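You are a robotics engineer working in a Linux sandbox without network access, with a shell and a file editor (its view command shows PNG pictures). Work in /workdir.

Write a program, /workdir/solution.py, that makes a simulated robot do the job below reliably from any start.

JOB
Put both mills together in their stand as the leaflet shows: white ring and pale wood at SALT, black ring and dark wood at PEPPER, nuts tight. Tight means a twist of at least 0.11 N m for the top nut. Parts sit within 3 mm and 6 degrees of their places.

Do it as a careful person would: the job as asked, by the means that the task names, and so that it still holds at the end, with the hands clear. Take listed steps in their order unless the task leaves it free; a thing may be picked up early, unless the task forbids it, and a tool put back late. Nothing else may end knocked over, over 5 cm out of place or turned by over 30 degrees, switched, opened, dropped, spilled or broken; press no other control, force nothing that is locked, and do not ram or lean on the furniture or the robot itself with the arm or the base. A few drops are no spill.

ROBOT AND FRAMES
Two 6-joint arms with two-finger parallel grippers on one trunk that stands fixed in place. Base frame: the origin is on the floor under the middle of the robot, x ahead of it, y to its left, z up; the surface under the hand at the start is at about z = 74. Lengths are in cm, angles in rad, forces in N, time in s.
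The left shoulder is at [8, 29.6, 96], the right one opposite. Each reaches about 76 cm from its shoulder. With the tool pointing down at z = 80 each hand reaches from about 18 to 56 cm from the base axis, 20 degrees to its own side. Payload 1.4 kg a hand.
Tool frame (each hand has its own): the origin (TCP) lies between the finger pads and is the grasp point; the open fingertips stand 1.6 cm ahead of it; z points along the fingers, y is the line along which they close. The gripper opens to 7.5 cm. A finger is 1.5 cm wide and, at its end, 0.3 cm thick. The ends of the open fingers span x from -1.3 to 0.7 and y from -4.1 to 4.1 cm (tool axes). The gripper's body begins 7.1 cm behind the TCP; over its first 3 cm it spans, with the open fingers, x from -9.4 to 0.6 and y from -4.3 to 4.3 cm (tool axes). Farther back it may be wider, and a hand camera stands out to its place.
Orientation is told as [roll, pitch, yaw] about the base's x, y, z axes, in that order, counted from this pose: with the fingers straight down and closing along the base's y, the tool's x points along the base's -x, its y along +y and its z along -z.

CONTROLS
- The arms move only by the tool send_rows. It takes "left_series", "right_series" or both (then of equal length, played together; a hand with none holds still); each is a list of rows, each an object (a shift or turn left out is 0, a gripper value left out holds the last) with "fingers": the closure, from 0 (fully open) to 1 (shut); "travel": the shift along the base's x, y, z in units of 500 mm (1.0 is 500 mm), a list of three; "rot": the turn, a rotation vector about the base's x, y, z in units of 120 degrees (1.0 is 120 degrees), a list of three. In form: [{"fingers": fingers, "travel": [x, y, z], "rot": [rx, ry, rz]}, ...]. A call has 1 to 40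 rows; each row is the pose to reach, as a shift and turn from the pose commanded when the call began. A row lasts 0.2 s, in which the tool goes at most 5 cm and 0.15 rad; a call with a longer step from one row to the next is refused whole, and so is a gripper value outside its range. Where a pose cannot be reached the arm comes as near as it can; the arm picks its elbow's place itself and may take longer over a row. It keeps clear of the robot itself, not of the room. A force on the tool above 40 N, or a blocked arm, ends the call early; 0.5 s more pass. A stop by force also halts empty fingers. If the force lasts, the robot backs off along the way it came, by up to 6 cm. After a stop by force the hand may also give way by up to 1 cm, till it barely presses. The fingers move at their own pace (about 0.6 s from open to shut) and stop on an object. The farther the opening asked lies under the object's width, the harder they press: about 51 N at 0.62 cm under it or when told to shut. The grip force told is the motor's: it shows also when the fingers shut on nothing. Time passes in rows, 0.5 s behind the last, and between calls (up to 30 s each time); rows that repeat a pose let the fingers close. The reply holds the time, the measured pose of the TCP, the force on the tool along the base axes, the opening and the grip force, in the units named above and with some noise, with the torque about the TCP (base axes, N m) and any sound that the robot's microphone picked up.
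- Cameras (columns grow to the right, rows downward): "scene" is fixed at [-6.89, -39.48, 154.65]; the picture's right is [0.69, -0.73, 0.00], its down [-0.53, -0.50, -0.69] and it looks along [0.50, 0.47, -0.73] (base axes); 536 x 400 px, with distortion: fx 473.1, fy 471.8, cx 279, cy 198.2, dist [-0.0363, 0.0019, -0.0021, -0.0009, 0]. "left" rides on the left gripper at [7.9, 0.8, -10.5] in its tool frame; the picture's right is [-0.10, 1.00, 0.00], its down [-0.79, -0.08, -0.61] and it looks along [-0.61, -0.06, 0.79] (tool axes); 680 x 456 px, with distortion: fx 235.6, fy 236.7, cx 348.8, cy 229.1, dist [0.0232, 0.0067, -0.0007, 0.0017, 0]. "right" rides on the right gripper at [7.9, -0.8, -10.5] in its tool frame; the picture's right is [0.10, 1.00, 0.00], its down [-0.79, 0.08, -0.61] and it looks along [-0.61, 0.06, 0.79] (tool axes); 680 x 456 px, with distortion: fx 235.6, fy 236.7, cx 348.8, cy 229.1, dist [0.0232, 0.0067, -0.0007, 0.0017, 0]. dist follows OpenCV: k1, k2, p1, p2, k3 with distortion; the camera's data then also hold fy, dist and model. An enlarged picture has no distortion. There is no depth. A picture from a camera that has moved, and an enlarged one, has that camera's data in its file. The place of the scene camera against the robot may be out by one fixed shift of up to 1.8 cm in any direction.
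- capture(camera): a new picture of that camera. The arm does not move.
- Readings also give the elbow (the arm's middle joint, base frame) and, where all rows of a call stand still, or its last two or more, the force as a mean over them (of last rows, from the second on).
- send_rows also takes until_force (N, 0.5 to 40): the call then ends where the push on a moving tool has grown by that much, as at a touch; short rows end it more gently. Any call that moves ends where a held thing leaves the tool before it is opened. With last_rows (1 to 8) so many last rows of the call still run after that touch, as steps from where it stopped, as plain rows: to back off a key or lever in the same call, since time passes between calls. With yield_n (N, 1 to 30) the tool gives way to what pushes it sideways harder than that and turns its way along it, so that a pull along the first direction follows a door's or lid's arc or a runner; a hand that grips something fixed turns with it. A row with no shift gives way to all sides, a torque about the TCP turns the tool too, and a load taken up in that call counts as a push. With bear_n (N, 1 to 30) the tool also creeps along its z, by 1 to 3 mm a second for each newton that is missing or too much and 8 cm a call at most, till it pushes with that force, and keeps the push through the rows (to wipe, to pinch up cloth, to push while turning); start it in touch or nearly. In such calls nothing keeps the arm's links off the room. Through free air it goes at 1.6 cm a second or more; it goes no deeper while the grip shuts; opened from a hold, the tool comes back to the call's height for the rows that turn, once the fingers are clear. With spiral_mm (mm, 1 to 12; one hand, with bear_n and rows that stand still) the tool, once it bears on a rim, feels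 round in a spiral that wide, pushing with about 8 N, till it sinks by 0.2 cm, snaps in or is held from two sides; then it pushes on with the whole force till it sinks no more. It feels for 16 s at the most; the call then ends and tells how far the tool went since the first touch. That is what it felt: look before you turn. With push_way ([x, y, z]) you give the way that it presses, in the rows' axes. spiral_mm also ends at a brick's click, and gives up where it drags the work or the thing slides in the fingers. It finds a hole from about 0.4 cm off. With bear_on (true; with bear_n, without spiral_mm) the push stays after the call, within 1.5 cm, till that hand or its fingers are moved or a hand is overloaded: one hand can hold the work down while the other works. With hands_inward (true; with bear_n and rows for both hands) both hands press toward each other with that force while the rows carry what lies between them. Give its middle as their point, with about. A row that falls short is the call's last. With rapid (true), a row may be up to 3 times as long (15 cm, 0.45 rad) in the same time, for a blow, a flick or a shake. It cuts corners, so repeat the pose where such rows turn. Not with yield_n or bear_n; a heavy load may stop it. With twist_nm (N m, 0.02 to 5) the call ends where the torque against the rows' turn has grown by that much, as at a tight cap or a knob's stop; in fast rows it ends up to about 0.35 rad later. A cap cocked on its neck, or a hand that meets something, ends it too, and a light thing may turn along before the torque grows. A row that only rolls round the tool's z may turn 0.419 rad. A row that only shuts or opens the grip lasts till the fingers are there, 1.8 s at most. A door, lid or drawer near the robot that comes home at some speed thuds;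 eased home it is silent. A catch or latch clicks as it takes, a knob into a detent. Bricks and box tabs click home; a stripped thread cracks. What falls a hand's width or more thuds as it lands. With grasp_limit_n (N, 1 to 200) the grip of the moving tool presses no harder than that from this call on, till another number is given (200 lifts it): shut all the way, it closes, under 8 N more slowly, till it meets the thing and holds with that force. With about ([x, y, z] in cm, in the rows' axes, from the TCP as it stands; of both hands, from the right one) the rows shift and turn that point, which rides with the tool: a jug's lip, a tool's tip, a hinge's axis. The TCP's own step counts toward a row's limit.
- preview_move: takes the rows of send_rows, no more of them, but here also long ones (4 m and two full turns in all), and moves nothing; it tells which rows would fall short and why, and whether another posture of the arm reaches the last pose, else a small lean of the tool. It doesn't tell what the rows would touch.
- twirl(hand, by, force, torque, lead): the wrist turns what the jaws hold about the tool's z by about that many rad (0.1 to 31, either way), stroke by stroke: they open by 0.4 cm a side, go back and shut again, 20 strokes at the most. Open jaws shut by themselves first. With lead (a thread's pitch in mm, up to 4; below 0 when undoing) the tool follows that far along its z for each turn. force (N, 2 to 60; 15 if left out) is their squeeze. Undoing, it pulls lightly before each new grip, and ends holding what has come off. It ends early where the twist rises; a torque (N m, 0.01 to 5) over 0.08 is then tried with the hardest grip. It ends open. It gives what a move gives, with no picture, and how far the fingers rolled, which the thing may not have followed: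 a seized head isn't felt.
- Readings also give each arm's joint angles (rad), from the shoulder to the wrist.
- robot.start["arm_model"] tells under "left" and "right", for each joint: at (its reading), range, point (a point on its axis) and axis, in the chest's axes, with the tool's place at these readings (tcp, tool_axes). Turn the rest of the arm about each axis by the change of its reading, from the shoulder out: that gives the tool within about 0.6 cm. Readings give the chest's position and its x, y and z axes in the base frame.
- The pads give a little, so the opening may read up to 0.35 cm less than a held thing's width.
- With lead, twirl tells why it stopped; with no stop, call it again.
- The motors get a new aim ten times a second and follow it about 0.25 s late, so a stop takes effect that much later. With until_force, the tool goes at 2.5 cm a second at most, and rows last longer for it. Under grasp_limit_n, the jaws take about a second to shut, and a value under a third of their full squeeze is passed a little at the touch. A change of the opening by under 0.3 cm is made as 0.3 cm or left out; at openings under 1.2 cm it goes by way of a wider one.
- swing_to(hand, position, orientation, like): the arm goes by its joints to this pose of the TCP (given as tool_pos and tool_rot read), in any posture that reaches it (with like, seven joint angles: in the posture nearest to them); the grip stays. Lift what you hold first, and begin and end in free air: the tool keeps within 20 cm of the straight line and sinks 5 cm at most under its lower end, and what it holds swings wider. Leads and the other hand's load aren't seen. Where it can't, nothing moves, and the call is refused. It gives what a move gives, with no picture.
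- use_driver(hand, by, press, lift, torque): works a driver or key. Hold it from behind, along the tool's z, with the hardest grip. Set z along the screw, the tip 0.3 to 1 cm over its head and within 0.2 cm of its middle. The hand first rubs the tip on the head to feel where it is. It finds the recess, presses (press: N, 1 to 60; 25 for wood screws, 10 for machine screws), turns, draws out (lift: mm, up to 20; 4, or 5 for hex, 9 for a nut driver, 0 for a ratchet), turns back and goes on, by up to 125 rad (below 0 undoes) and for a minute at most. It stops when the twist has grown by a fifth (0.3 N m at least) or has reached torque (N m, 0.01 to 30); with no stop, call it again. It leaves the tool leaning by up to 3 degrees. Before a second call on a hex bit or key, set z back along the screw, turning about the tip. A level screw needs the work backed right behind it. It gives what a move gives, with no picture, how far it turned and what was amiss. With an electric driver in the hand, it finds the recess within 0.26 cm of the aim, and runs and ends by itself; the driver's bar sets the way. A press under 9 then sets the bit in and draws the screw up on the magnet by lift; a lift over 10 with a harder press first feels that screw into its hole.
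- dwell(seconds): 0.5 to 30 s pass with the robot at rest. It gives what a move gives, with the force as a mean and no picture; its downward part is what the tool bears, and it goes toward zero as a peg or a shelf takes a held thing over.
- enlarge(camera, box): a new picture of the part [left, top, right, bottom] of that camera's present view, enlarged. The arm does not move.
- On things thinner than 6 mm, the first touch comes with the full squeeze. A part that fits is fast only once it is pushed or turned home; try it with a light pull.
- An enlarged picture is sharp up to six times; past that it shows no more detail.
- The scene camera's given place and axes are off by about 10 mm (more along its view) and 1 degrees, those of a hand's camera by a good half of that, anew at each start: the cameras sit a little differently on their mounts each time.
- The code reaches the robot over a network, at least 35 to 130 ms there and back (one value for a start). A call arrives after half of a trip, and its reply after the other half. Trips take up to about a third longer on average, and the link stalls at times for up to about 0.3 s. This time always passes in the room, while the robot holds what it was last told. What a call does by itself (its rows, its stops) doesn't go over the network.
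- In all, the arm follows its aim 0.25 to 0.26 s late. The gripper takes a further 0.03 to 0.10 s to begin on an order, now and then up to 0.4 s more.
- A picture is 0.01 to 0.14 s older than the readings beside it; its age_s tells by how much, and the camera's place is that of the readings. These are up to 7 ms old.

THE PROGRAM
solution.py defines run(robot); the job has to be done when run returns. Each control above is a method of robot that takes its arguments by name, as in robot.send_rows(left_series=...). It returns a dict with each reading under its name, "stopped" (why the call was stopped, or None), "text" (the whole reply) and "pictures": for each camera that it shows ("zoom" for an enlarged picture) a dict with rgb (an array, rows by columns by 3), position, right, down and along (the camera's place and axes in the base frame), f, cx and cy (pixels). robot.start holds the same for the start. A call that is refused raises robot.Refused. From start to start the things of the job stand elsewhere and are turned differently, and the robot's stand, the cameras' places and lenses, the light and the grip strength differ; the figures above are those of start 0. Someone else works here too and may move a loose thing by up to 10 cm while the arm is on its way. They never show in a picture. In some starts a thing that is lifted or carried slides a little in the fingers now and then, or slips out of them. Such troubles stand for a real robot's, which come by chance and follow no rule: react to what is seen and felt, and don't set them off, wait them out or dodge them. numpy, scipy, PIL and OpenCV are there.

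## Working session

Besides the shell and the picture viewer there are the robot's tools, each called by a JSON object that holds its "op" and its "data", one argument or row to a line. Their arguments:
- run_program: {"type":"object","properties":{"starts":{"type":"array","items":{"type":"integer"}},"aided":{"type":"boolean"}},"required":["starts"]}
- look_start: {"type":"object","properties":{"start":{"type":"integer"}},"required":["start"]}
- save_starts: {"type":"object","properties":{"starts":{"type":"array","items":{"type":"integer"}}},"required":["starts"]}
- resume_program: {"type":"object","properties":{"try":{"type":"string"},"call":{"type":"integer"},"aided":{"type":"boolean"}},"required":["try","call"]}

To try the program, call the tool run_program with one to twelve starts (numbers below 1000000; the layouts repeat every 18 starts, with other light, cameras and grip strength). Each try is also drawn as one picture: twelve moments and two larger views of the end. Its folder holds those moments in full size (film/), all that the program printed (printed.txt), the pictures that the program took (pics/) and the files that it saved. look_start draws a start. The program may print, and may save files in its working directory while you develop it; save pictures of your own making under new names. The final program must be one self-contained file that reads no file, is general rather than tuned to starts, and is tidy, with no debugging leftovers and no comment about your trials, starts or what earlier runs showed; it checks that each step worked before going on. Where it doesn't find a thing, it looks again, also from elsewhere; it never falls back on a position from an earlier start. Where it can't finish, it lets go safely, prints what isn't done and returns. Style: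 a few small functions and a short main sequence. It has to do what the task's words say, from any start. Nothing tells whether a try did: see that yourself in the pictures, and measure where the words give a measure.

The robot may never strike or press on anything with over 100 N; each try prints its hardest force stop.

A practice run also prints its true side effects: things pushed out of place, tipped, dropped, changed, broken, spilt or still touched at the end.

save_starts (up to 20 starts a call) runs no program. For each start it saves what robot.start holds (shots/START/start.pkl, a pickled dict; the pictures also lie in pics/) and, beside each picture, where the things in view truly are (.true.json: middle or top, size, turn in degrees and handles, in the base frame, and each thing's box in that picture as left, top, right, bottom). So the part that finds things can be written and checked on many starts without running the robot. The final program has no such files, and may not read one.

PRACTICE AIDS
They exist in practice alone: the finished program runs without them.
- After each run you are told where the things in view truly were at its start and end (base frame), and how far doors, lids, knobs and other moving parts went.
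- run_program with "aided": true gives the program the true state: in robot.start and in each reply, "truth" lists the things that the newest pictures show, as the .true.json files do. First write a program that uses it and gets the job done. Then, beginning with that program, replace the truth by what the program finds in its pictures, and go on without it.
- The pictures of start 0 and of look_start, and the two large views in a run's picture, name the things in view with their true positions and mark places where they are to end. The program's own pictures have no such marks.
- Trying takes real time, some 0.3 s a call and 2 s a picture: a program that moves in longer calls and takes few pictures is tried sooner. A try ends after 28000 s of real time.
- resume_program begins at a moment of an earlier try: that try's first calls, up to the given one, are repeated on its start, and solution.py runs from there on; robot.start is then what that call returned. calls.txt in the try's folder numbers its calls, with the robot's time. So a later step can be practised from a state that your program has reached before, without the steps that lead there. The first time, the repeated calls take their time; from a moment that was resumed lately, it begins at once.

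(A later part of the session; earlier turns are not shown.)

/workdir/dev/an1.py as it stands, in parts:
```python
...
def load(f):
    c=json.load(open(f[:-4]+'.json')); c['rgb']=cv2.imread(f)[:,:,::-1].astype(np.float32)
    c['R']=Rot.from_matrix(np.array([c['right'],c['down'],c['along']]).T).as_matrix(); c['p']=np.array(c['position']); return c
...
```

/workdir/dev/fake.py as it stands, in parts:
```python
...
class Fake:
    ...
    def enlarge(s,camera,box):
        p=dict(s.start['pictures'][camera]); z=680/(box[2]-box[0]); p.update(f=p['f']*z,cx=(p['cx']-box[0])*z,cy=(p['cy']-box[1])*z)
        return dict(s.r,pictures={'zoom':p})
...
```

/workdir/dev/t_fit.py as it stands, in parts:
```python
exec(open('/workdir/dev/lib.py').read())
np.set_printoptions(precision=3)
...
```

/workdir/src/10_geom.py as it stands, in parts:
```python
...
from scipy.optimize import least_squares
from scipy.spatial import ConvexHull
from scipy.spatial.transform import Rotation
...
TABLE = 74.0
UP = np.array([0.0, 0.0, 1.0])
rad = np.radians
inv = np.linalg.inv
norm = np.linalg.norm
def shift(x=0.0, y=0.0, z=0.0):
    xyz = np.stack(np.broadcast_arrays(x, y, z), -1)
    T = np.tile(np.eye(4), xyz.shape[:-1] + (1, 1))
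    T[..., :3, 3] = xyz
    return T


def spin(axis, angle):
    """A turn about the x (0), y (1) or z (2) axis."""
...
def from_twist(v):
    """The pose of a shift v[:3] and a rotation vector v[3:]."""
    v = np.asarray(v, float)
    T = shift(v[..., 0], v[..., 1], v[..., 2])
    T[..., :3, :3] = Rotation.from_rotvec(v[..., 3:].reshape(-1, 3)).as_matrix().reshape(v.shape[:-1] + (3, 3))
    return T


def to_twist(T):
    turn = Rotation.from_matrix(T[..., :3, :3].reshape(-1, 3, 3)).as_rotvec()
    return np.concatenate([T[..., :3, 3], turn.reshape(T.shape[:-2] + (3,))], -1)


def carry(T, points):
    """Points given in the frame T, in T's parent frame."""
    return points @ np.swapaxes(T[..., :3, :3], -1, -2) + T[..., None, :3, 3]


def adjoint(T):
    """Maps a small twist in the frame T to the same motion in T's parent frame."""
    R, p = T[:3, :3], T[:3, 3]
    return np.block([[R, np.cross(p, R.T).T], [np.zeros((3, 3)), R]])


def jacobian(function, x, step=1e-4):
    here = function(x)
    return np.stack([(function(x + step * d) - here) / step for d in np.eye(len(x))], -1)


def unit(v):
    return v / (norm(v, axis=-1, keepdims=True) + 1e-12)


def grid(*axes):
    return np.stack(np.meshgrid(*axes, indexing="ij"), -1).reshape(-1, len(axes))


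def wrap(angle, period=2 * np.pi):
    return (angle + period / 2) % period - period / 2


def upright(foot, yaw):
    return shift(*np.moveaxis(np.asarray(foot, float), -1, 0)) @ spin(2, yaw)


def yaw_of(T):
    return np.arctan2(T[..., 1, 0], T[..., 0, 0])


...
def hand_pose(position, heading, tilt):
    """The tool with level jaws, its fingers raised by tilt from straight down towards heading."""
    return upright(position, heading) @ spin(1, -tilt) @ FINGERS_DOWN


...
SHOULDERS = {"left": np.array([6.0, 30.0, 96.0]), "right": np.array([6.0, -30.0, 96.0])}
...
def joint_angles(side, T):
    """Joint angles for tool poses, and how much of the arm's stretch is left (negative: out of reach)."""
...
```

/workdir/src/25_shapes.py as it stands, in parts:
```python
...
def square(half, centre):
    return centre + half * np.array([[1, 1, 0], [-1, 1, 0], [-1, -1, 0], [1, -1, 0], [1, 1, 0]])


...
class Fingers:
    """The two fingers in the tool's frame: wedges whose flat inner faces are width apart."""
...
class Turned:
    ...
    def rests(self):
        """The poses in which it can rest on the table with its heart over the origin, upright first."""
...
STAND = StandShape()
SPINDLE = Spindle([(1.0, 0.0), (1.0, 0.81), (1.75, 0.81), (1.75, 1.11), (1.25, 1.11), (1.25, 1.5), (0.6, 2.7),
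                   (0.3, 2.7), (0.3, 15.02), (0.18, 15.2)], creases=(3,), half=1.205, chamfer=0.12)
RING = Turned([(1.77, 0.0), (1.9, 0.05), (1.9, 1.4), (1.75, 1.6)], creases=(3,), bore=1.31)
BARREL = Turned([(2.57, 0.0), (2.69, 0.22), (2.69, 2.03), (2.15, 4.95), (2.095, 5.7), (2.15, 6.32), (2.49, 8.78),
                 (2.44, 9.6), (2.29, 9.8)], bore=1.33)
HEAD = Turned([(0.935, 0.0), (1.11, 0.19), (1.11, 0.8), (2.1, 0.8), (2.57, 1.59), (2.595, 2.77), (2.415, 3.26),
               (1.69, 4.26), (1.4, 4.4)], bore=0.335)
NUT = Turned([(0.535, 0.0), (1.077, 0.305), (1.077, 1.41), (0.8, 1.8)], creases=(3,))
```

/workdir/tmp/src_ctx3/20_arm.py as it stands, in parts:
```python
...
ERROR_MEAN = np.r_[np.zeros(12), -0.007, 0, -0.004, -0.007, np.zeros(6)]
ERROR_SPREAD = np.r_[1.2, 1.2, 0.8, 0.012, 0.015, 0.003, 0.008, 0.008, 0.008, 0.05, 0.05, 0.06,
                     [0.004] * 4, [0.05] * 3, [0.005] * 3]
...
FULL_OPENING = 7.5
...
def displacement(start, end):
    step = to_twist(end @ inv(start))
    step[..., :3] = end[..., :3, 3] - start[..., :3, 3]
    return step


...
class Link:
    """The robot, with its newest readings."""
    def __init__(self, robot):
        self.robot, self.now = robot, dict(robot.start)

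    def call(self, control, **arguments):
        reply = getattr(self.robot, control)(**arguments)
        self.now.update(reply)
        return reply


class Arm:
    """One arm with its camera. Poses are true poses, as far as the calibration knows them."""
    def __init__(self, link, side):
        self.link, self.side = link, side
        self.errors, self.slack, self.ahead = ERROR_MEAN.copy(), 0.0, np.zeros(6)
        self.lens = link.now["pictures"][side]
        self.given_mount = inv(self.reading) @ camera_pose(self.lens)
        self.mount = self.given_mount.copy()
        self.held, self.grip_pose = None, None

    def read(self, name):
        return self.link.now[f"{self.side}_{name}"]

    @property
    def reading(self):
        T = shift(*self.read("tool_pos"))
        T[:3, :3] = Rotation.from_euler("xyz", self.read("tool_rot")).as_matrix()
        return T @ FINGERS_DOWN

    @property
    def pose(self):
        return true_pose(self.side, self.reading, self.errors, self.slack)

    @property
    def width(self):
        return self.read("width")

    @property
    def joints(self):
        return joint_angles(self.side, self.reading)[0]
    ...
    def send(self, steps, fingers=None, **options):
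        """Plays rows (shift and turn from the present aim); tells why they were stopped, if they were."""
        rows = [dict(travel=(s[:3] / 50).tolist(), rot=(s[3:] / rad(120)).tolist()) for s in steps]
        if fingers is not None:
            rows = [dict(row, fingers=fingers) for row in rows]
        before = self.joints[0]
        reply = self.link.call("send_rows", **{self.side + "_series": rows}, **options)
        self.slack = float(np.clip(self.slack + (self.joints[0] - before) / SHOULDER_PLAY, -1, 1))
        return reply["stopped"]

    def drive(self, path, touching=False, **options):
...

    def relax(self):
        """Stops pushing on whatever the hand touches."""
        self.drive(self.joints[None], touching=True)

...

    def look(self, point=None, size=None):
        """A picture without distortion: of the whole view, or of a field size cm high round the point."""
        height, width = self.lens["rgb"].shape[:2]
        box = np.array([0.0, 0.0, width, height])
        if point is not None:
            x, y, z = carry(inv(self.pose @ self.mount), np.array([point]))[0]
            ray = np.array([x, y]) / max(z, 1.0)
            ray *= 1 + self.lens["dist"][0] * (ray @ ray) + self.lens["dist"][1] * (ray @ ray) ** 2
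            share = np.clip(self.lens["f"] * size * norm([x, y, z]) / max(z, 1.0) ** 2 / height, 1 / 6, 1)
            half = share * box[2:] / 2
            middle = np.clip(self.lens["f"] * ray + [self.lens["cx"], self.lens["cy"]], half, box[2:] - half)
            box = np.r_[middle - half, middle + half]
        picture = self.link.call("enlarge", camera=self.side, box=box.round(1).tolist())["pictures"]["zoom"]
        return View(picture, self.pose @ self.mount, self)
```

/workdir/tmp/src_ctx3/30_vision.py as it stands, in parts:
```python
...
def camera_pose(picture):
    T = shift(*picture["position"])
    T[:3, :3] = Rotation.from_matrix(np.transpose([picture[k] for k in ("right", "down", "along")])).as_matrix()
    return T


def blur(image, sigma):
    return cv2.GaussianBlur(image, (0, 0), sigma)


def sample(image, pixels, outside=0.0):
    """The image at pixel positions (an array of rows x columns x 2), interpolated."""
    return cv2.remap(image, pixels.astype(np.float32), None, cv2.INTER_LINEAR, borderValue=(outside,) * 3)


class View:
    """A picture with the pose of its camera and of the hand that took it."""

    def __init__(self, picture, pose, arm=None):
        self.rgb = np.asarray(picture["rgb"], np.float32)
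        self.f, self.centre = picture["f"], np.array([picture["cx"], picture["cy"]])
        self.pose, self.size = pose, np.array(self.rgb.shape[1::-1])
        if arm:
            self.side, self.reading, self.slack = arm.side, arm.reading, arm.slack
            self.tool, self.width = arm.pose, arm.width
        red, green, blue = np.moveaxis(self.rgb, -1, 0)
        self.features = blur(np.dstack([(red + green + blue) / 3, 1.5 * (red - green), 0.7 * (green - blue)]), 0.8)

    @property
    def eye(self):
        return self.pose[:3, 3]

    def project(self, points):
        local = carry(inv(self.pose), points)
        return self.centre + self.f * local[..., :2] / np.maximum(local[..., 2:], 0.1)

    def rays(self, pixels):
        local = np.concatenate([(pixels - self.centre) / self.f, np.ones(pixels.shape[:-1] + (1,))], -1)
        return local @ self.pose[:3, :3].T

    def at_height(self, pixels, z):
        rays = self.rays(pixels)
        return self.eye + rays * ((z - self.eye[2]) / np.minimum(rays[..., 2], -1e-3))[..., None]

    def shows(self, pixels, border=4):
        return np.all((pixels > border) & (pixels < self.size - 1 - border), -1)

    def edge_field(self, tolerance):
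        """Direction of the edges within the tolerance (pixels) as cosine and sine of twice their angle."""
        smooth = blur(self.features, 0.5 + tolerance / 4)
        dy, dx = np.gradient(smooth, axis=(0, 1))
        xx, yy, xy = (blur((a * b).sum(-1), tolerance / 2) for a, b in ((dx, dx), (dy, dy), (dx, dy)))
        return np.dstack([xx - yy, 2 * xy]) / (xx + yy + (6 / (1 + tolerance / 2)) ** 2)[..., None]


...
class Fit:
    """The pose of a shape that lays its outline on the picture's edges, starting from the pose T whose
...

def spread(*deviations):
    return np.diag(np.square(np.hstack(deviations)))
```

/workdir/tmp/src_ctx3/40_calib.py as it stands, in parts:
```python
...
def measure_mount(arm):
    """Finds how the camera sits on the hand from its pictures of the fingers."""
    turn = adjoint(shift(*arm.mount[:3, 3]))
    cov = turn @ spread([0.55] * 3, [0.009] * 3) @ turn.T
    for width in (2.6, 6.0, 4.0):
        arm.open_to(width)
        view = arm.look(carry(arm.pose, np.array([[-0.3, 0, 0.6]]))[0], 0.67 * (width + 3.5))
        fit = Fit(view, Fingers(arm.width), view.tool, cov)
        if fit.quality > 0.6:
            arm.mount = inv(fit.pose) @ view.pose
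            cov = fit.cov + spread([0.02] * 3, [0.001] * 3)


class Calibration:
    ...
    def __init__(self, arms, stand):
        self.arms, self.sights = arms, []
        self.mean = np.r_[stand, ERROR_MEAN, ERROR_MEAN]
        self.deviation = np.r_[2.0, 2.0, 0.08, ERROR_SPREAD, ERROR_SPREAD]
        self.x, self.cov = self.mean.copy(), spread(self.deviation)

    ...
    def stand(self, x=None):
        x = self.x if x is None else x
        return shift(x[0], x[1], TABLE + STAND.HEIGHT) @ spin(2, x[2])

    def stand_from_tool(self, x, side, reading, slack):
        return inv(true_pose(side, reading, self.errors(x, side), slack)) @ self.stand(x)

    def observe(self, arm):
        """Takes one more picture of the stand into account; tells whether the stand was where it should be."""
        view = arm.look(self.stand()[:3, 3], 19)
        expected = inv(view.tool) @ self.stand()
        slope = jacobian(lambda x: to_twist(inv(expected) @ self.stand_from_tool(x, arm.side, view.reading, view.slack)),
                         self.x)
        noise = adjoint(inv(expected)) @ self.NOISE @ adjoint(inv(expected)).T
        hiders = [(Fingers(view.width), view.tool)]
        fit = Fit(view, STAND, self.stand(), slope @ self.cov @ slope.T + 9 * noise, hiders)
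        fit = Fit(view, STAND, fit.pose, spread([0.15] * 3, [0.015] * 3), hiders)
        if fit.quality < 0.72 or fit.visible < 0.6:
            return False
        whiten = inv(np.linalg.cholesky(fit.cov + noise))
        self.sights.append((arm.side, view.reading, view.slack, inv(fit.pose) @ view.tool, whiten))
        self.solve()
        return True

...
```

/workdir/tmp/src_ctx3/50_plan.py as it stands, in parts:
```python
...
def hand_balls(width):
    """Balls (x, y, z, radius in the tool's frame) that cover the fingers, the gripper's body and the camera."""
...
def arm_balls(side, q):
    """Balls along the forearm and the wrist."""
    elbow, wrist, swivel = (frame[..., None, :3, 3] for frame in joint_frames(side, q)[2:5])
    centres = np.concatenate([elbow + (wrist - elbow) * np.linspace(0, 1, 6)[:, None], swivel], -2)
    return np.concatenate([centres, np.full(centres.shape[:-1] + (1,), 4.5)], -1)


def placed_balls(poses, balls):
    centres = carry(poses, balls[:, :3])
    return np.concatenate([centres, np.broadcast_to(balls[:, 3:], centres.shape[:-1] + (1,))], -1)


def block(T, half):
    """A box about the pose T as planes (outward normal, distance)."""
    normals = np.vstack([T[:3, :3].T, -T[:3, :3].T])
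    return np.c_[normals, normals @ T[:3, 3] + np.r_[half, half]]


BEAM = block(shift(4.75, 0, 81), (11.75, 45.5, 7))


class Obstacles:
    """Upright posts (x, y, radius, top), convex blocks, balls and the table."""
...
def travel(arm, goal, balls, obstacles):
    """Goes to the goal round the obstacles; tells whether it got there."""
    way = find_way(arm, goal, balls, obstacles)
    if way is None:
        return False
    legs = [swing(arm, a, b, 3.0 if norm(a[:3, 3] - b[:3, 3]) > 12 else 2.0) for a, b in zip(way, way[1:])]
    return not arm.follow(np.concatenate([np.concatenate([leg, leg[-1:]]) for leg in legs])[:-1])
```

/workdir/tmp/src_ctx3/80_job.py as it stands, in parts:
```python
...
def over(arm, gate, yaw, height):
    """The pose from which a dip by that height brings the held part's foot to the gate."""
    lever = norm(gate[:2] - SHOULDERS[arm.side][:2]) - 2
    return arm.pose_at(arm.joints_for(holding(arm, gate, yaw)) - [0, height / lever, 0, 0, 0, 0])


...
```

```bash
cd /workdir && python3 - <<'E'
def sub(f,a,b):
    s=open(f).read(); assert s.count(a)==1,(f,a,s.count(a)); open(f,'w').write(s.replace(a,b))
# ---- arm
sub('src/20_arm.py','''        self.robot, self.now = robot, dict(robot.start)
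''','''        self.robot, self.now = robot, dict(robot.start)
        self.arms = [Arm(self, side) for side in SHOULDERS]
''')
sub('src/20_arm.py','''        self.held, self.grip_pose = None, None
''','''        self.table_tint, self.held, self.hold, self.in_hand = None, None, None, None

    @property
    def other(self):
        return self.link.arms[self is self.link.arms[0]]
''')
sub('src/20_arm.py','''        return reply["stopped"]
''','''        return reply["stopped"] or ("out of reach" if "short by" in reply["text"] else None)
''')
sub('src/20_arm.py','''    def look(self, point=None, size=None):
        """A picture without distortion: of the whole view, or of a field size cm high round the point."""
        height, width = self.lens["rgb"].shape[:2]
        box = np.array([0.0, 0.0, width, height])
        if point is not None:
            x, y, z = carry(inv(self.pose @ self.mount), np.array([point]))[0]
            ray = np.array([x, y]) / max(z, 1.0)
            ray *= 1 + self.lens["dist"][0] * (ray @ ray) + self.lens["dist"][1] * (ray @ ray) ** 2
            share = np.clip(self.lens["f"] * size * norm([x, y, z]) / max(z, 1.0) ** 2 / height, 1 / 6, 1)
            half = share * box[2:] / 2
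            middle = np.clip(self.lens["f"] * ray + [self.lens["cx"], self.lens["cy"]], half, box[2:] - half)
            box = np.r_[middle - half, middle + half]
        picture = self.link.call("enlarge", camera=self.side, box=box.round(1).tolist())["pictures"]["zoom"]
        return View(picture, self.pose @ self.mount, self)
''','''    def enlarge(self, middle, share):
        """A picture without distortion of that share of the camera's view; middle runs from 0 to 1."""
        middle = np.clip(middle, share / 2, 1 - share / 2)
        box = np.r_[middle - share / 2, middle + share / 2] * np.tile(self.lens["rgb"].shape[1::-1], 2)
        reply = self.link.call("enlarge", camera=self.side, box=box.round(1).tolist())
        return View(reply["pictures"]["zoom"], self.pose @ self.mount, self)

    def look(self, point, size):
        """A picture of a field size cm high round the point."""
        lens, (x, y, z) = self.lens, carry(inv(self.pose @ self.mount), np.array([point]))[0]
        ray = np.array([x, y]) / max(z, 1.0)
        ray *= 1 + lens["dist"][0] * (ray @ ray) + lens["dist"][1] * (ray @ ray) ** 2
        share = lens["f"] * size * norm([x, y, z]) / max(z, 1.0) ** 2 / len(lens["rgb"])
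        return self.enlarge((lens["f"] * ray + [lens["cx"], lens["cy"]]) / lens["rgb"].shape[1::-1], np.clip(share, 1 / 6, 1))
''')
sub('src/20_arm.py','''    def relax(self):''','''    @property
    def part_pose(self):
        return self.pose @ self.in_hand

    def holding(self, poses):
        """The tool's poses that have the held part at these poses."""
        return poses @ inv(self.in_hand)

    def relax(self):''')
# ---- vision
sub('src/30_vision.py','''class View:
    """A picture with the pose of its camera and of the hand that took it."""

    def __init__(self, picture, pose, arm=None):
        self.rgb = np.asarray(picture["rgb"], np.float32)
        self.f, self.centre = picture["f"], np.array([picture["cx"], picture["cy"]])
        self.pose, self.size = pose, np.array(self.rgb.shape[1::-1])
        if arm:
            self.side, self.reading, self.slack = arm.side, arm.reading, arm.slack
            self.tool, self.width = arm.pose, arm.width
''','''def tints(rgb):
    """Colours in units of how much the table's own colour varies."""
    red, green, blue = np.moveaxis(np.log(rgb + 8), -1, 0)
    return np.stack([(green - red) / 0.04, (green - blue) / 0.09, green / 0.8], -1)


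class View:
    """A picture, with the pose of its camera and the fingers of both hands as they then were."""

    def __init__(self, picture, pose, arm):
        self.rgb = np.asarray(picture["rgb"], np.float32)
        self.f, self.centre = picture["f"], np.array([picture["cx"], picture["cy"]])
        self.pose, self.size, self.table_tint = pose, np.array(self.rgb.shape[1::-1]), arm.table_tint
        self.fingers = [(Fingers(hand.width), hand.pose) for hand in (arm, arm.other)]
''')
sub('src/30_vision.py','''    def edge_field(self''','''    def covered(self):
        """1 where the picture shows something other than the table, else 0."""
        return (norm(tints(blur(self.rgb, 1.3)) - self.table_tint, axis=-1) > 1.2).astype(np.float32)

    def edge_field(self''')
sub('src/30_vision.py','''def spread(*deviations):
    return np.diag(np.square(np.hstack(deviations)))
''','''def spread(*deviations):
    return np.diag(np.square(np.hstack(deviations)))


def loose(pose, pivot, shifts, turns):
    """The uncertainty of a pose that may be shifted along the pivot's axes and turned about them."""
    lever = adjoint(inv(pose) @ pivot)
    return lever @ spread(shifts, turns) @ lever.T


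class Guess:
    """Where a shape is thought to be. depth is how far off one picture may put it along the line of sight."""
    MET = 0.55

    def __init__(self, shape, pose, cov, depth=0.05):
        self.shape, self.pose, self.cov, self.depth, self.qualities = shape, pose, cov, depth, []

    @property
    def middle(self):
        return carry(self.pose, self.shape.middle[None])[0]

    @property
    def seen(self):
        return max(self.qualities) > self.MET


def measure(views, guesses, hiders):
    """Corrects the guesses so that they fit the views; hiders(view, guess) tells what may be in the way.
    The first view's camera is trusted. Each further one may be a little off, by the same for all guesses."""
    size, cov = 6 * len(guesses), block_diag(*[guess.cov for guess in guesses])
    for view in views:
        anchor, doubt = shift(*guesses[0].middle), 0.01 if view is views[0] else 1.0
        cov = block_diag(cov[:size, :size], doubt ** 2 * spread([0.25] * 3, [0.005] * 3))
        for k, guess in enumerate(guesses):
            slope = np.c_[np.eye(size)[6 * k:6 * k + 6], adjoint(inv(guess.pose) @ anchor)]
            sight = np.r_[guess.depth * unit(guess.middle - view.eye) @ guess.pose[:3, :3], 0, 0, 0]
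            prior = slope @ cov @ slope.T + np.outer(sight, sight) + spread([0.01] * 3, [0.001] * 3)
            fit = Fit(view, guess.shape, guess.pose, prior, hiders(view, guess))
            guess.qualities.append(fit.quality)
            if fit.quality > Guess.MET:
                gain = cov @ slope.T @ inv(prior)
                *changes, offset = from_twist((gain @ to_twist(inv(guess.pose) @ fit.pose)).reshape(-1, 6))
                cov = cov - gain @ (prior - fit.cov) @ gain.T
                view.pose = anchor @ inv(anchor @ offset) @ view.pose
                for other, change in zip(guesses, changes):
                    other.pose = other.pose @ change
''')
# ---- calibration
sub('src/40_calib.py','Fit(view, Fingers(arm.width), view.tool, cov)','Fit(view, Fingers(arm.width), arm.pose, cov)')
sub('src/40_calib.py','''        expected = inv(view.tool) @ self.stand()
        slope = jacobian(lambda x: to_twist(inv(expected) @ self.stand_from_tool(x, arm.side, view.reading, view.slack)),
                         self.x)
        noise = adjoint(inv(expected)) @ self.NOISE @ adjoint(inv(expected)).T
        hiders = [(Fingers(view.width), view.tool)]
        fit = Fit(view, STAND, self.stand(), slope @ self.cov @ slope.T + 9 * noise, hiders)
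        fit = Fit(view, STAND, fit.pose, spread([0.15] * 3, [0.015] * 3), hiders)
''','''        state, back = (arm.side, arm.reading, arm.slack), inv(self.stand()) @ arm.pose
        slope = jacobian(lambda x: to_twist(back @ self.stand_from_tool(x, *state)), self.x)
        noise = adjoint(back) @ self.NOISE @ adjoint(back).T
        fit = Fit(view, STAND, self.stand(), slope @ self.cov @ slope.T + 9 * noise, view.fingers)
        fit = Fit(view, STAND, fit.pose, spread([0.15] * 3, [0.015] * 3), view.fingers)
''')
sub('src/40_calib.py','''        whiten = inv(np.linalg.cholesky(fit.cov + noise))
        self.sights.append((arm.side, view.reading, view.slack, inv(fit.pose) @ view.tool, whiten))
''','''        self.sights.append((*state, inv(fit.pose) @ arm.pose, inv(np.linalg.cholesky(fit.cov + noise))))
''')
sub('src/40_calib.py','''self.mean = np.r_[stand, ERROR_MEAN, ERROR_MEAN]
        self.deviation = np.r_[2.0, 2.0, 0.08, ERROR_SPREAD''','''self.mean = np.r_[stand[:2, 3], yaw_of(stand), ERROR_MEAN, ERROR_MEAN]
        self.deviation = np.r_[3.0, 3.0, 0.1, ERROR_SPREAD''')
sub('src/50_plan.py','''BEAM = block(shift(4.75, 0, 81), (11.75, 45.5, 7))
''','''BEAM = block(shift(4.75, 0, 81), (11.75, 45.5, 7))
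TRUNK = [[-6, 0, 4, 200], [6, 30, 7, 102], [6, -30, 7, 102]]
''')
E
cat > src/60_parts.py <<'E'


# ---------------------------------------------------------------- the parts and the ways to hold them

class Hold:
    """A way to hold a part: at a height over its foot where it is so wide, by a point of the tool, with the
    fingers at an angle to its axis (0 is from its top). pose is the part's pose in the tool's frame."""

    def __init__(self, height, width, point, angle, cost):
        self.height, self.width, self.point, self.angle, self.cost = height, width, np.array(point), angle, cost
        self.pose = inv(hand_pose(UP * height, 0.0, rad(angle)) @ shift(*-self.point))
        self.opening = min(FULL_OPENING, width + 2.4)


class Kind:
    """A kind of part. It goes into the mill with the main hold at one of the angles, the best first; the spare
    hold is for taking it when it has fallen over. Three heights of its foot in the mill: at entry it meets
    the mill, at gate it has to go into a close fit, and at seat it is home."""

    def __init__(self, name, shape, force, main, angles, spare, entry, gate, seat):
        self.name, self.shape, self.force, self.entry, self.gate, self.seat = name, shape, force, entry, gate, seat
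        heights = np.linspace(0, shape.height, int(shape.height / 0.8) + 1)
        self.balls = np.array([[0, 0, z, np.interp(z, *shape.profile.T[::-1])] for z in heights])
        self.mill_holds = [Hold(*main, angle, 0.1 * rank) for rank, angle in enumerate(angles)]
        others = [Hold(*place, angle, cost + 0.003 * angle) for place, cost in ((main, 0.6), (spare, 0.9))
                  for angle in range(55, 166, 5 if place is main else 10) if angle < 90 or angle % 10 == 5]
        self.holds = self.mill_holds + [hold for hold in others if self.clears_palm(hold)]

    def clears_palm(self, hold):
        x, _, z = carry(hold.pose, self.balls[:, :3]).T
        return not np.any((z < Fingers.BASE + 0.4) & (x > -9.8) & (x < 1.0))


TIP = 90.4
KINDS = SPINDLES, RINGS, BARRELS, HEADS, NUTS = (
    Kind("spindle", SPINDLE, 30, (9.5, 0.5, (-0.2, 0, 0.3)), (40, 30, 50, 20, 58), (4.5, 0.5, (0, 0, 0.8)), 76.0, 76.0, 75.2),
    Kind("ring", RING, 15, (1.2, 3.65, (0, 0, 1.0)), (45, 38, 30, 49), (0.4, 3.65, (0, 0, 1.0)), TIP, None, 76.3),
    Kind("barrel", BARREL, 30, (8.8, 4.9, (-0.4, 0, 0)), (45, 52, 38, 58, 30, 20), (1.1, 5.3, (-0.4, 0, 0)), TIP, 77.9, 76.0),
    Kind("head", HEAD, 25, (2.3, 5.1, (-0.2, 0, 0.4)), (38, 45, 30, 20, 50), (2.6, 5.1, (0, 0, 0.8)), TIP, TIP, 85.0),
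    Kind("nut", NUT, 20, (1.15, 2.07, (0, 0, 0.9)), (25, 32, 18, 38, 44, 48), (0.65, 2.07, (0, 0, 0.9)), TIP, TIP, 89.4))
COLOURED = (RINGS, BARRELS, HEADS)


class Part:
    """A part, with the pose of its foot; pale is None for those that are alike in both mills."""

    def __init__(self, kind, pale, pose):
        self.kind, self.pale, self.pose = kind, pale, pose

    @property
    def foot(self):
        return self.pose[:3, 3]

    @property
    def middle(self):
        return carry(self.pose, self.kind.shape.middle[None])[0]

    @property
    def stands(self):
        return self.pose[2, 2] > 0.97

    def posts(self):
        if not self.stands:
            balls = placed_balls(self.pose, self.kind.balls)
            return [[x, y, r, z + r] for x, y, z, r in balls[np.r_[1:len(balls):2, -1]]]
        x, y, z = self.foot
        if self.kind is SPINDLES:
            return [[x, y, 1.75, z + 2.9], [x, y, 0.4, z + SPINDLE.height]]
        return [[x, y, self.kind.shape.radius, z + self.kind.shape.height]]


def resting(shape, pose, play):
    """A guess for a shape that rests on something level and may have been shifted by about play."""
    level = abs(pose[2, 2]) > 0.97
    turns = (0.003, 0.003, 0.03) if level else (0.03, 0.03, 0.25 * play)
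    return Guess(shape, pose, loose(pose, shift(*carry(pose, shape.heart[None])[0]), (play, play, 0.08), turns))
E
cat > src/74_survey.py <<'E'


# ---------------------------------------------------------------- finding things on the table

SURVEY = ((-40, 32, 100, 0), (-32, 48, 101, 20), (0, 48, 101, 20), (5, 28, 100, -4), (32, 48, 101, 20), (55, 28, 100, -4))
CELL = 0.5
CELLS = np.dstack(np.meshgrid(np.arange(0, 115, CELL), np.arange(-90, 90, CELL)))


def glance(bench, arm, place):
    """Two pictures of the table from one of the survey's places."""
    bench.go(arm, over_table(arm, *place))
    return [arm.enlarge(np.array([across, 0.0]), 0.544) for across in (0.3, 0.71)]


def bare_map(views, z):
    """For each cell at that height: from 1 where all the views show the table behind it to -1 where none does."""
    total, count = np.zeros((2, *CELLS.shape[:2]), np.float32)
    for view in views:
        pixels = view.project(np.dstack([CELLS, np.full(CELLS.shape[:2], z)]))
        total += view.shows(pixels) * (1 - 2 * sample(view.covered(), pixels))
        count += view.shows(pixels)
    return total / np.maximum(count, 1)


def match(bare, inside, outside, yaws):
    """Where on the map the points inside are covered and those outside are bare: score up to 1, and pose."""
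    best, half = (-1.0, None), int(norm(outside, axis=1).max() / CELL) + 1
    for yaw in yaws:
        pattern = np.zeros((2 * half + 1, 2 * half + 1), np.float32)
        for points, weight in ((inside, -0.5), (outside, 0.5)):
            columns, rows = (points @ spin(2, yaw)[:2, :2].T / CELL + half).round().astype(int).T
            np.add.at(pattern, (rows, columns), weight / len(points))
        _, score, _, (column, row) = cv2.minMaxLoc(cv2.filter2D(bare, -1, pattern, borderType=cv2.BORDER_CONSTANT))
        if score > best[0]:
            best = score, upright(np.r_[CELLS[row, column], TABLE], yaw)
    return best


def stand_in(views):
    """The stand's rough pose if the views show it, else None."""
    points = grid(np.arange(-14, 14.1, 0.5), np.arange(-8, 8.1, 0.5))
    beyond = (abs(points) - STAND.HALF).max(1)
    score, pose = match(bare_map(views, TABLE + STAND.HEIGHT), points[beyond < -0.6], points[beyond > 1.2], rad(np.arange(0, 180, 5)))
    return shift(z=STAND.HEIGHT) @ pose if score > 0.6 else None


def ink(view, stand):
    """How much lettering there is beside each of the two sockets."""
    strips = grid(np.arange(-9.75, 10, 0.1), np.arange(-4.6, -2.4, 0.1), [0]).reshape(2, -1, 3)
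    grey = sample(view.features[..., 0], view.project(carry(stand, strips)))
    return np.maximum(0.9 - grey / np.percentile(grey, 75, axis=1, keepdims=True), 0).mean(1)


def find_stand(bench):
    """Looks for the stand. The salt mill's socket is the one with the shorter word."""
    for place in SURVEY:
        for arm in bench.arms:
            rough = stand_in(glance(bench, arm, place))
            if rough is None:
                continue
            view, cov = arm.look(rough[:3, 3], 24), spread([1.5] * 3, 0.05, 0.05, 0.07)
            first = Fit(view, STAND, rough, cov, view.fingers)
            fit = max((Fit(view, STAND, first.pose @ spin(2, turn), cov / 16, view.fingers) for turn in (0, np.pi)),
                      key=lambda fit: fit.quality + 3 * ink(view, fit.pose).sum())
            if fit.quality > 0.72 and fit.visible > 0.85:
                bench.mills[0].socket, bench.mills[1].socket = STAND.SOCKETS[np.argsort(ink(view, fit.pose))]
                return upright(np.r_[view.at_height(view.project(fit.pose[None, :3, 3]), rough[2, 3])[0]], yaw_of(fit.pose))
    raise Trouble("the stand was not found")


def leaflet_in(bare):
    """The leaflet, which leans back from a straight foot, as a convex block."""
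    face = grid(np.arange(0.5, 6, 0.5), np.arange(-20, 20.1, 0.5))
    front = grid(np.arange(-4, -0.9, 0.5), np.arange(-22, 22.1, 1.0))
    sides = grid(np.arange(-2, 3, 0.5), np.r_[-25:-21.9:0.25, 22:25.1:0.25])
    score, foot = match(bare, face, np.vstack([front, sides]), rad(np.arange(-75, 76, 3)))
    if score < 0.5:
        return NO_LEAFLET
    slope = (foot @ spin(1, rad(25)))[:3, 0]
    return np.vstack([block(foot @ shift(9.5, 0, 13), (10, 21.5, 14)), np.r_[-slope, 0.5 - slope @ foot[:3, 3]]])


def patches(bench, view):
    """The patches in the view that are neither the table nor a known thing: their middles and areas (cm2)."""
    mask = view.covered().astype(np.uint8)
    for points in bench.outlines():
        if carry(inv(view.pose), points)[:, 2].min() > 1:
            cv2.fillConvexPoly(mask, cv2.convexHull(view.project(points).astype(np.int32)), 0)
    mask = cv2.morphologyEx(mask, cv2.MORPH_OPEN, np.ones((3, 3)))
    _, _, boxes, middles = cv2.connectedComponentsWithStats(cv2.morphologyEx(mask, cv2.MORPH_CLOSE, np.ones((5, 5))))
    whole = view.shows(boxes[:, :2], 1) & view.shows(boxes[:, :2] + boxes[:, 2:4], 1)
    sights, depths = view.at_height(middles, TABLE + 1.5) - view.eye, 1 / norm(view.rays(middles), axis=1)
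    areas = boxes[:, 4] * (norm(sights, axis=1) / view.f) ** 2 * depths ** 3
    keep = whole & (areas > 0.6) & (areas < 70) & (norm(sights, axis=1) < 70)
    return list(zip(middles[keep], areas[keep]))


def best_views(views, point, count):
    showing = [view for view in views if view.shows(view.project(point[None]), 25)[0]]
    return sorted(showing, key=lambda view: norm(view.eye - point))[:count]


def is_pale(view, guess):
    """Whether the part's side that faces the camera is brighter than a dark part would be."""
    toward = carry(inv(guess.pose), view.eye[None])[0]
    angles = np.arctan2(toward[1], toward[0]) + np.linspace(-0.9, 0.9, 7)
    heights = np.linspace(0.3, 0.95, 6) * guess.shape.height
    points = [[r * np.cos(a), r * np.sin(a), z] for z, r in zip(heights, np.interp(heights, *guess.shape.profile.T[::-1]))
              for a in angles]
    colours = sample(view.rgb, view.project(carry(guess.pose, np.array([points]))))
    return np.median(tints(colours)[..., 2]) - view.table_tint[2] > -0.7


def identify(bench, views, view, middle, area, fallen):
    """The missing part that makes that patch of the view, or None. fallen lets it lie in any way."""
    guesses = []
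    for kind in bench.missing():
        if not 0.15 < area / (2 * kind.shape.radius * min(kind.shape.height + 1, 4 * kind.shape.radius)) < 1.8:
            continue
        for rest in kind.shape.rests()[:None if fallen else 1]:
            heart = carry(rest, kind.shape.heart[None])[0, 2]
            lift = STAND.HEIGHT * bench.over_stand(view.at_height(middle[None], heart + STAND.HEIGHT)[0])
            spot = np.r_[view.at_height(middle[None], heart + lift)[0, :2], lift]
            for yaw in rad(np.arange(0, 360, 360 if abs(rest[2, 2]) > 0.97 else 30)):
                guess = resting(kind.shape, upright(spot, yaw) @ rest, 0.3 * kind.shape.radius + 0.2)
                bench.measure([view], guess)
                guesses.append((guess.qualities[0], kind, guess))
    best = (0.62, None)
    for quality, kind, guess in sorted(guesses, key=lambda entry: -entry[0])[:4]:
        if quality > Guess.MET:
            guess, seeing = resting(kind.shape, guess.pose, 0.25), best_views(views, guess.middle, 4)
            bench.measure(seeing or [view], guess)
            score = np.mean(sorted(guess.qualities + [quality])[-3:]) + 0.04 * guess.pose[2, 2]
            if score > best[0]:
                best = score, Part(kind, is_pale(view, guess) if kind in COLOURED else None, guess.pose)
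    return best[1]


def gather(bench, views, fallen):
    """Adds the missing parts that the views show to the bench."""
    tried = []
    while bench.missing():
        found = [(view, middle, area, view.at_height(middle[None], TABLE + 1.5)[0])
                 for view in views for middle, area in patches(bench, view)]
        for view, middle, area, spot in sorted(found, key=lambda patch: norm(patch[3] - patch[0].eye)):
            near = [seen for seen, place in tried if norm(place - spot) < 2]
            if view in near or len(near) > 2:
                continue
            tried.append((view, spot))
            part = identify(bench, views, view, middle, area, fallen)
            if part and bench.is_new(part):
                bench.parts.append(part)
                break
        else:
            return


def survey(bench):
    """Looks over the whole table, and finds the leaflet and the parts."""
    views = []
    for arm in bench.arms:
        views += [view for place in SURVEY for view in glance(bench, arm, place)]
        bench.park(arm)
    bare = bare_map(views, TABLE + 0.2)
    bench.leaflet, bench.table = leaflet_in(bare), bare
    for fallen in (False, True):
        gather(bench, views, fallen)
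E
cat > src/70_bench.py <<'E'


# ---------------------------------------------------------------- the bench

class Trouble(Exception):
    """A step did not work."""


class Mill:
    def __init__(self, name, pale):
        self.name, self.pale, self.socket, self.parts, self.tight = name, pale, None, {}, False


NO_LEAFLET = block(shift(100, 0, TABLE), (20, 100, 27))


class Bench:
    """The robot and all that is known about the things on the table."""

    def __init__(self, robot):
        self.link = Link(robot)
        self.arms, self.mills = self.link.arms, [Mill("salt", True), Mill("pepper", False)]
        self.parts, self.stand, self.leaflet, self.table = [], None, NO_LEAFLET, None

    def socket(self, mill):
        return carry(self.stand, mill.socket[None])[0]

    def over_stand(self, point):
        return np.all(abs(carry(inv(self.stand), point[None])[0, :2]) < STAND.HALF)

    def unheld(self):
        return [part for part in self.parts if all(part is not arm.held for arm in self.arms)]

    def loose(self, kind):
        return [part for part in self.parts if part.kind is kind and all(part is not mill.parts.get(kind) for mill in self.mills)]

    def missing(self):
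        return [kind for kind in KINDS if sum(part.kind is kind for part in self.parts) < len(self.mills)]

    def is_new(self, part):
        twins = [known for known in self.parts if known.kind is part.kind and known.pale == part.pale]
        return len(twins) < 1 + (part.pale is None) and all(norm(known.middle - part.middle) > 1.8 for known in self.parts)

    def outlines(self):
        """For each known thing, points whose hull holds it."""
        corners, circle = grid([-1, 1], [-1, 1], [-1, 1]), carry(spin(2, rad(np.arange(0, 360, 45))), np.eye(3)[:1])[:, 0]
        things = [carry(self.stand @ shift(z=-1), corners * np.r_[np.add(STAND.HALF, 0.4), 1.2])]
        if self.leaflet is not NO_LEAFLET:
            inner = np.linalg.lstsq(self.leaflet[:6, :3], self.leaflet[:6, 3], rcond=None)[0] + self.leaflet[0, :3] * 5 - UP * 8
            things.append(HalfspaceIntersection(self.leaflet * [1, 1, 1, -1], inner).intersections)
        for part in self.parts:
            profile = part.kind.shape.profile
            for piece in (profile[:7], profile[7:]) if part.kind is SPINDLES else (profile,):
                things.append(carry(part.pose, np.vstack([(r + 0.5) * circle + (z + up) * UP for r, z in piece for up in (-0.3, 0.3)])))
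        return things

    def obstacles(self, without=(), arm_at=None):
        """The things on the table, and the arm and its poses given as arm_at."""
        balls = []
        if arm_at:
            arm, poses = arm_at[0], np.reshape(arm_at[1], (-1, 4, 4))
            hand = np.array([[0, 0, -1, 4.5], [-4.4, 0, -8, 7.5], [-4.4, 0, -16, 4.5], [7, 0, -11.4, 3.5]])
            if arm.held:
                hand = np.vstack([hand, placed_balls(arm.in_hand, arm.held.kind.balls[::2])])
            balls = np.concatenate([arm_balls(arm.side, joint_angles(arm.side, poses)[0]), placed_balls(poses, hand)], 1)
        if self.table is None:
            return Obstacles(TRUNK, [self.leaflet, block(shift(50, 0, TABLE), (80, 100, 16))], balls)
        posts = [post for part in self.unheld() if part not in without for post in part.posts()]
        return Obstacles(TRUNK + posts, [BEAM, self.leaflet, block(self.stand @ shift(z=-1), (*STAND.HALF, 1))], balls)

    def try_to_go(self, arm, goal):
        balls = hand_balls(arm.width)
        if arm.held:
            balls = np.vstack([balls, placed_balls(arm.in_hand, arm.held.kind.balls[1:])])
        return travel(arm, goal, balls, self.obstacles(arm_at=(arm.other, arm.other.pose)))

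    def go(self, arm, goal):
        if not self.try_to_go(arm, goal):
            self.try_to_go(arm.other, parking(arm.other))
            if not self.try_to_go(arm, goal):
                raise Trouble(f"the {arm.side} arm did not get through")

    def park(self, arm):
        if norm(displacement(arm.pose, parking(arm))[:3]) > 3:
            self.go(arm, parking(arm))

    def hiders(self, view, guess):
        """The fingers and the other parts, which may stand in the way of the view."""
        others = [part for part in self.parts if view.shows(view.project(part.middle[None]), -300)[0]
                  and not (part.kind.shape is guess.shape and norm(part.middle - guess.middle) < 2)]
        return view.fingers + [(part.kind.shape, part.pose) for part in others]

    def measure(self, views, *guesses):
        measure(views, guesses, self.hiders)


def over_table(arm, outward, reach, z, tilt):
    """The tool's pose at that reach from the shoulder, swung outward by so many degrees."""
    heading = rad(outward) * np.sign(SHOULDERS[arm.side][1])
    return hand_pose(np.r_[SHOULDERS[arm.side][:2] + reach * np.array([np.cos(heading), np.sin(heading)]), z],
                     heading, rad(tilt))


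def parking(arm):
    return over_table(arm, 45, 30, 101, 8)
E
sed -i 's/^from scipy.spatial import ConvexHull$/from scipy.spatial import ConvexHull, HalfspaceIntersection/' src/10_geom.py
mv src/80_job.py tmp/80_job_old.py
python3 - <<'E'
s=open('/workdir/dev/lib.py').read()
s=s.replace("c=load_pic(f); return View(c,camera_pose(c) if pose is None else pose)","c=load_pic(f); return View(c,camera_pose(c) if pose is None else pose,NOARM)")
s=s.replace("def load_pic(f):","class _A: table_tint=None; width=0; pose=shift(0,0,-100)\nNOARM=_A(); NOARM.other=NOARM\ndef load_pic(f):")
s=s.replace("for k in ('side','reading','slack','tool','width','index','truth'): setattr(v,k,e[k])","for k in ('side','reading','slack','tool','width','index','truth','table_tint'): setattr(v,k,e.get(k))\n        v.fingers=[(get_shape(n),p) for n,p in e['fingers']] if 'fingers' in e else [(Fingers(v.width),v.tool)]")
s=s.replace("v.tool=tool; v.raw=e['pose']; out.append(v)\n","v.tool=tool; v.raw=e['pose']; v.fingers=[(Fingers(v.width),tool)]; out.append(v)\n    for side in SHOULDERS:\n        V=[v for v in out if v.side==side]; t=np.median(tints(np.vstack([v.rgb[:300:4,::4] for v in V[:2]+V[6:8]])).reshape(-1,3),0)\n        for v in V: v.table_tint=t\n")
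s+='''
class FakeRobot:
    def __init__(s,n): s.start=pickle.load(open(f'/workdir/shots/{n}/start.pkl','rb'))
def true_stand(s):
    t=[t for t in things(s) if 'stand' in t['name']][0]; return upright([*t['centre'][:2],76],rad(t['yaw']))
'''
open('/workdir/dev/lib.py','w').write(s)
E
cat > dev/t_survey.py <<'E'
exec(open('/workdir/dev/lib.py').read())
for s in map(int,sys.argv[1:]):
    t0=time.time(); V=survey_views(s); b=Bench(FakeRobot(s)); b.stand=true_stand(s)
    for v in V: v.cal,v.pose=v.pose,v.raw
    st=[stand_in(V[k:k+2]) for k in (0,12,2,14)]
    for v in V: v.pose=v.cal
    print(s,'stand',[None if p is None else (round(norm((p-b.stand)[:2,3]),1),round(np.degrees(wrap(yaw_of(p)-yaw_of(b.stand),np.pi)))) for p in st],end=' ')
    bare=bare_map(V,TABLE+.2); b.leaflet=leaflet_in(bare); b.table=bare
    L=b.leaflet; print('leaflet',np.linalg.lstsq(L[:6,:3],L[:6,3],rcond=None)[0][:2],np.degrees(np.arctan2(L[0,1],L[0,0])).round(),end=' ')
    n=[0]; _id=identify
    def identify(*a): n[0]+=1; return _id(*a)
    gather(b,V,False); identify=_id; out=[]
    for p in b.parts:
        t=min([t for t in things(s) if p.kind.name in t['name']],key=lambda t:norm(p.middle-t['centre']))
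        out.append(f"{p.kind.name[0]}{'' if p.pale is None else 'P' if p.pale else 'D'} {norm((p.middle-t['centre'])[:2]):.2f}")
    print(len(b.parts),'missing',[k.name for k in b.missing()],'tries',n[0],f'{time.time()-t0:.0f}s\n   ',' '.join(sorted(out)))
E
python3 dev/t_survey.py 0 1 2 3 2>&1 | tail -20
```

```text
0 stand [(np.float64(2.8), -5), None, None, (np.float64(7.3), -5)] leaflet [83.5 10.5] 0.0 10 missing [] tries 13 9s
    bD 0.23 bP 0.19 hD 0.08 hP 0.10 n 0.06 n 0.43 rD 0.16 rP 0.26 s 0.09 s 0.16
1 stand [(np.float64(1.9), -1), None, (np.float64(0.9), -1), (np.float64(1.1), 4)] leaflet [86.5  3.5] 0.0 10 missing [] tries 12 7s
    bD 0.13 bP 0.18 hD 0.20 hP 0.41 n 0.15 n 0.19 rD 0.13 rP 0.11 s 0.13 s 0.25
2 stand [(np.float64(0.7), -2), (np.float64(1.4), -2), None, (np.float64(0.4), -2)] leaflet [85.99 16.5 ] -3.0 10 missing [] tries 13 7s
    bD 0.50 bP 0.33 hD 0.33 hP 0.21 n 0.18 n 0.33 rD 0.17 rP 0.21 s 0.05 s 0.31
3 stand [(np.float64(1.3), 1), None, None, (np.float64(2.0), -4)] leaflet [88.38 19.01] -9.0 10 missing [] tries 10 7s
    bD 0.09 bP 0.28 hD 0.06 hP 0.08 n 0.07 n 0.28 rD 0.27 rP 0.11 s 0.18 s 0.32
```

```bash
cd /workdir && sed -i "s/(round(norm((p-b.stand)\[:2,3\]),1),/(float(round(norm((p-b.stand)[:2,3]),1)),/" dev/t_survey.py && (python3 dev/t_survey.py 4 5 6 7 > tmp/a.txt 2>&1 & python3 dev/t_survey.py 8 9 10 11 > tmp/b.txt 2>&1; wait; cat tmp/a.txt tmp/b.txt)
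```

```text
4 stand [None, None, (1.7, 0), (2.9, 0)] leaflet [93.99  7.5 ] -3.0 10 missing [] tries 12 8s
    bD 0.08 bP 0.36 hD 0.44 hP 0.27 n 0.27 n 0.30 rD 0.31 rP 0.19 s 0.14 s 0.17
5 stand [(1.2, 2), None, None, (0.7, 7)] leaflet [83.99 -2.  ] 3.0 10 missing [] tries 12 7s
    bD 0.23 bP 0.28 hD 0.19 hP 0.31 n 0.11 n 0.21 rD 0.10 rP 0.09 s 0.26 s 0.27
6 stand [None, None, (1.9, -4), (2.8, 1)] leaflet [89.49  5.  ] 3.0 10 missing [] tries 12 7s
    bD 0.13 bP 0.14 hD 0.24 hP 0.15 n 0.07 n 0.20 rD 0.23 rP 0.23 s 0.17 s 0.19
7 stand [None, None, (1.2, -2), (3.6, 3)] leaflet [86.99 17.5 ] -3.0 10 missing [] tries 13 7s
    bD 0.12 bP 0.28 hD 0.16 hP 0.93 n 0.31 n 0.44 rD 0.14 rP 0.36 s 0.25 s 0.45
8 stand [None, (5.9, -4), (1.9, 1), (3.3, -9)] leaflet [83.99 11.  ] 3.0 10 missing [] tries 12 8s
    bD 0.54 bP 0.36 hD 0.10 hP 0.30 n 0.40 n 0.48 rD 0.35 rP 0.03 s 0.28 s 0.43
9 stand [(3.3, -1), None, None, (1.3, 4)] leaflet [84.49  9.  ] 3.0 10 missing [] tries 12 7s
    bD 0.07 bP 0.06 hD 0.28 hP 0.24 n 0.28 n 0.30 rD 0.16 rP 0.27 s 0.23 s 0.31
10 stand [(2.7, 6), None, None, (3.1, 1)] leaflet [86.5 17. ] 0.0 10 missing [] tries 10 7s
    bD 0.28 bP 0.15 hD 0.11 hP 0.15 n 0.20 n 0.37 rD 0.23 rP 0.09 s 0.05 s 0.21
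11 stand [(3.4, -4), None, (4.9, -4), (0.7, 1)] leaflet [87.88  3.01] -9.0 10 missing [] tries 16 8s
    bD 0.27 bP 0.28 hD 0.28 hP 0.08 n 0.09 n 0.82 rD 0.35 rP 0.12 s 0.08 s 1.32
```

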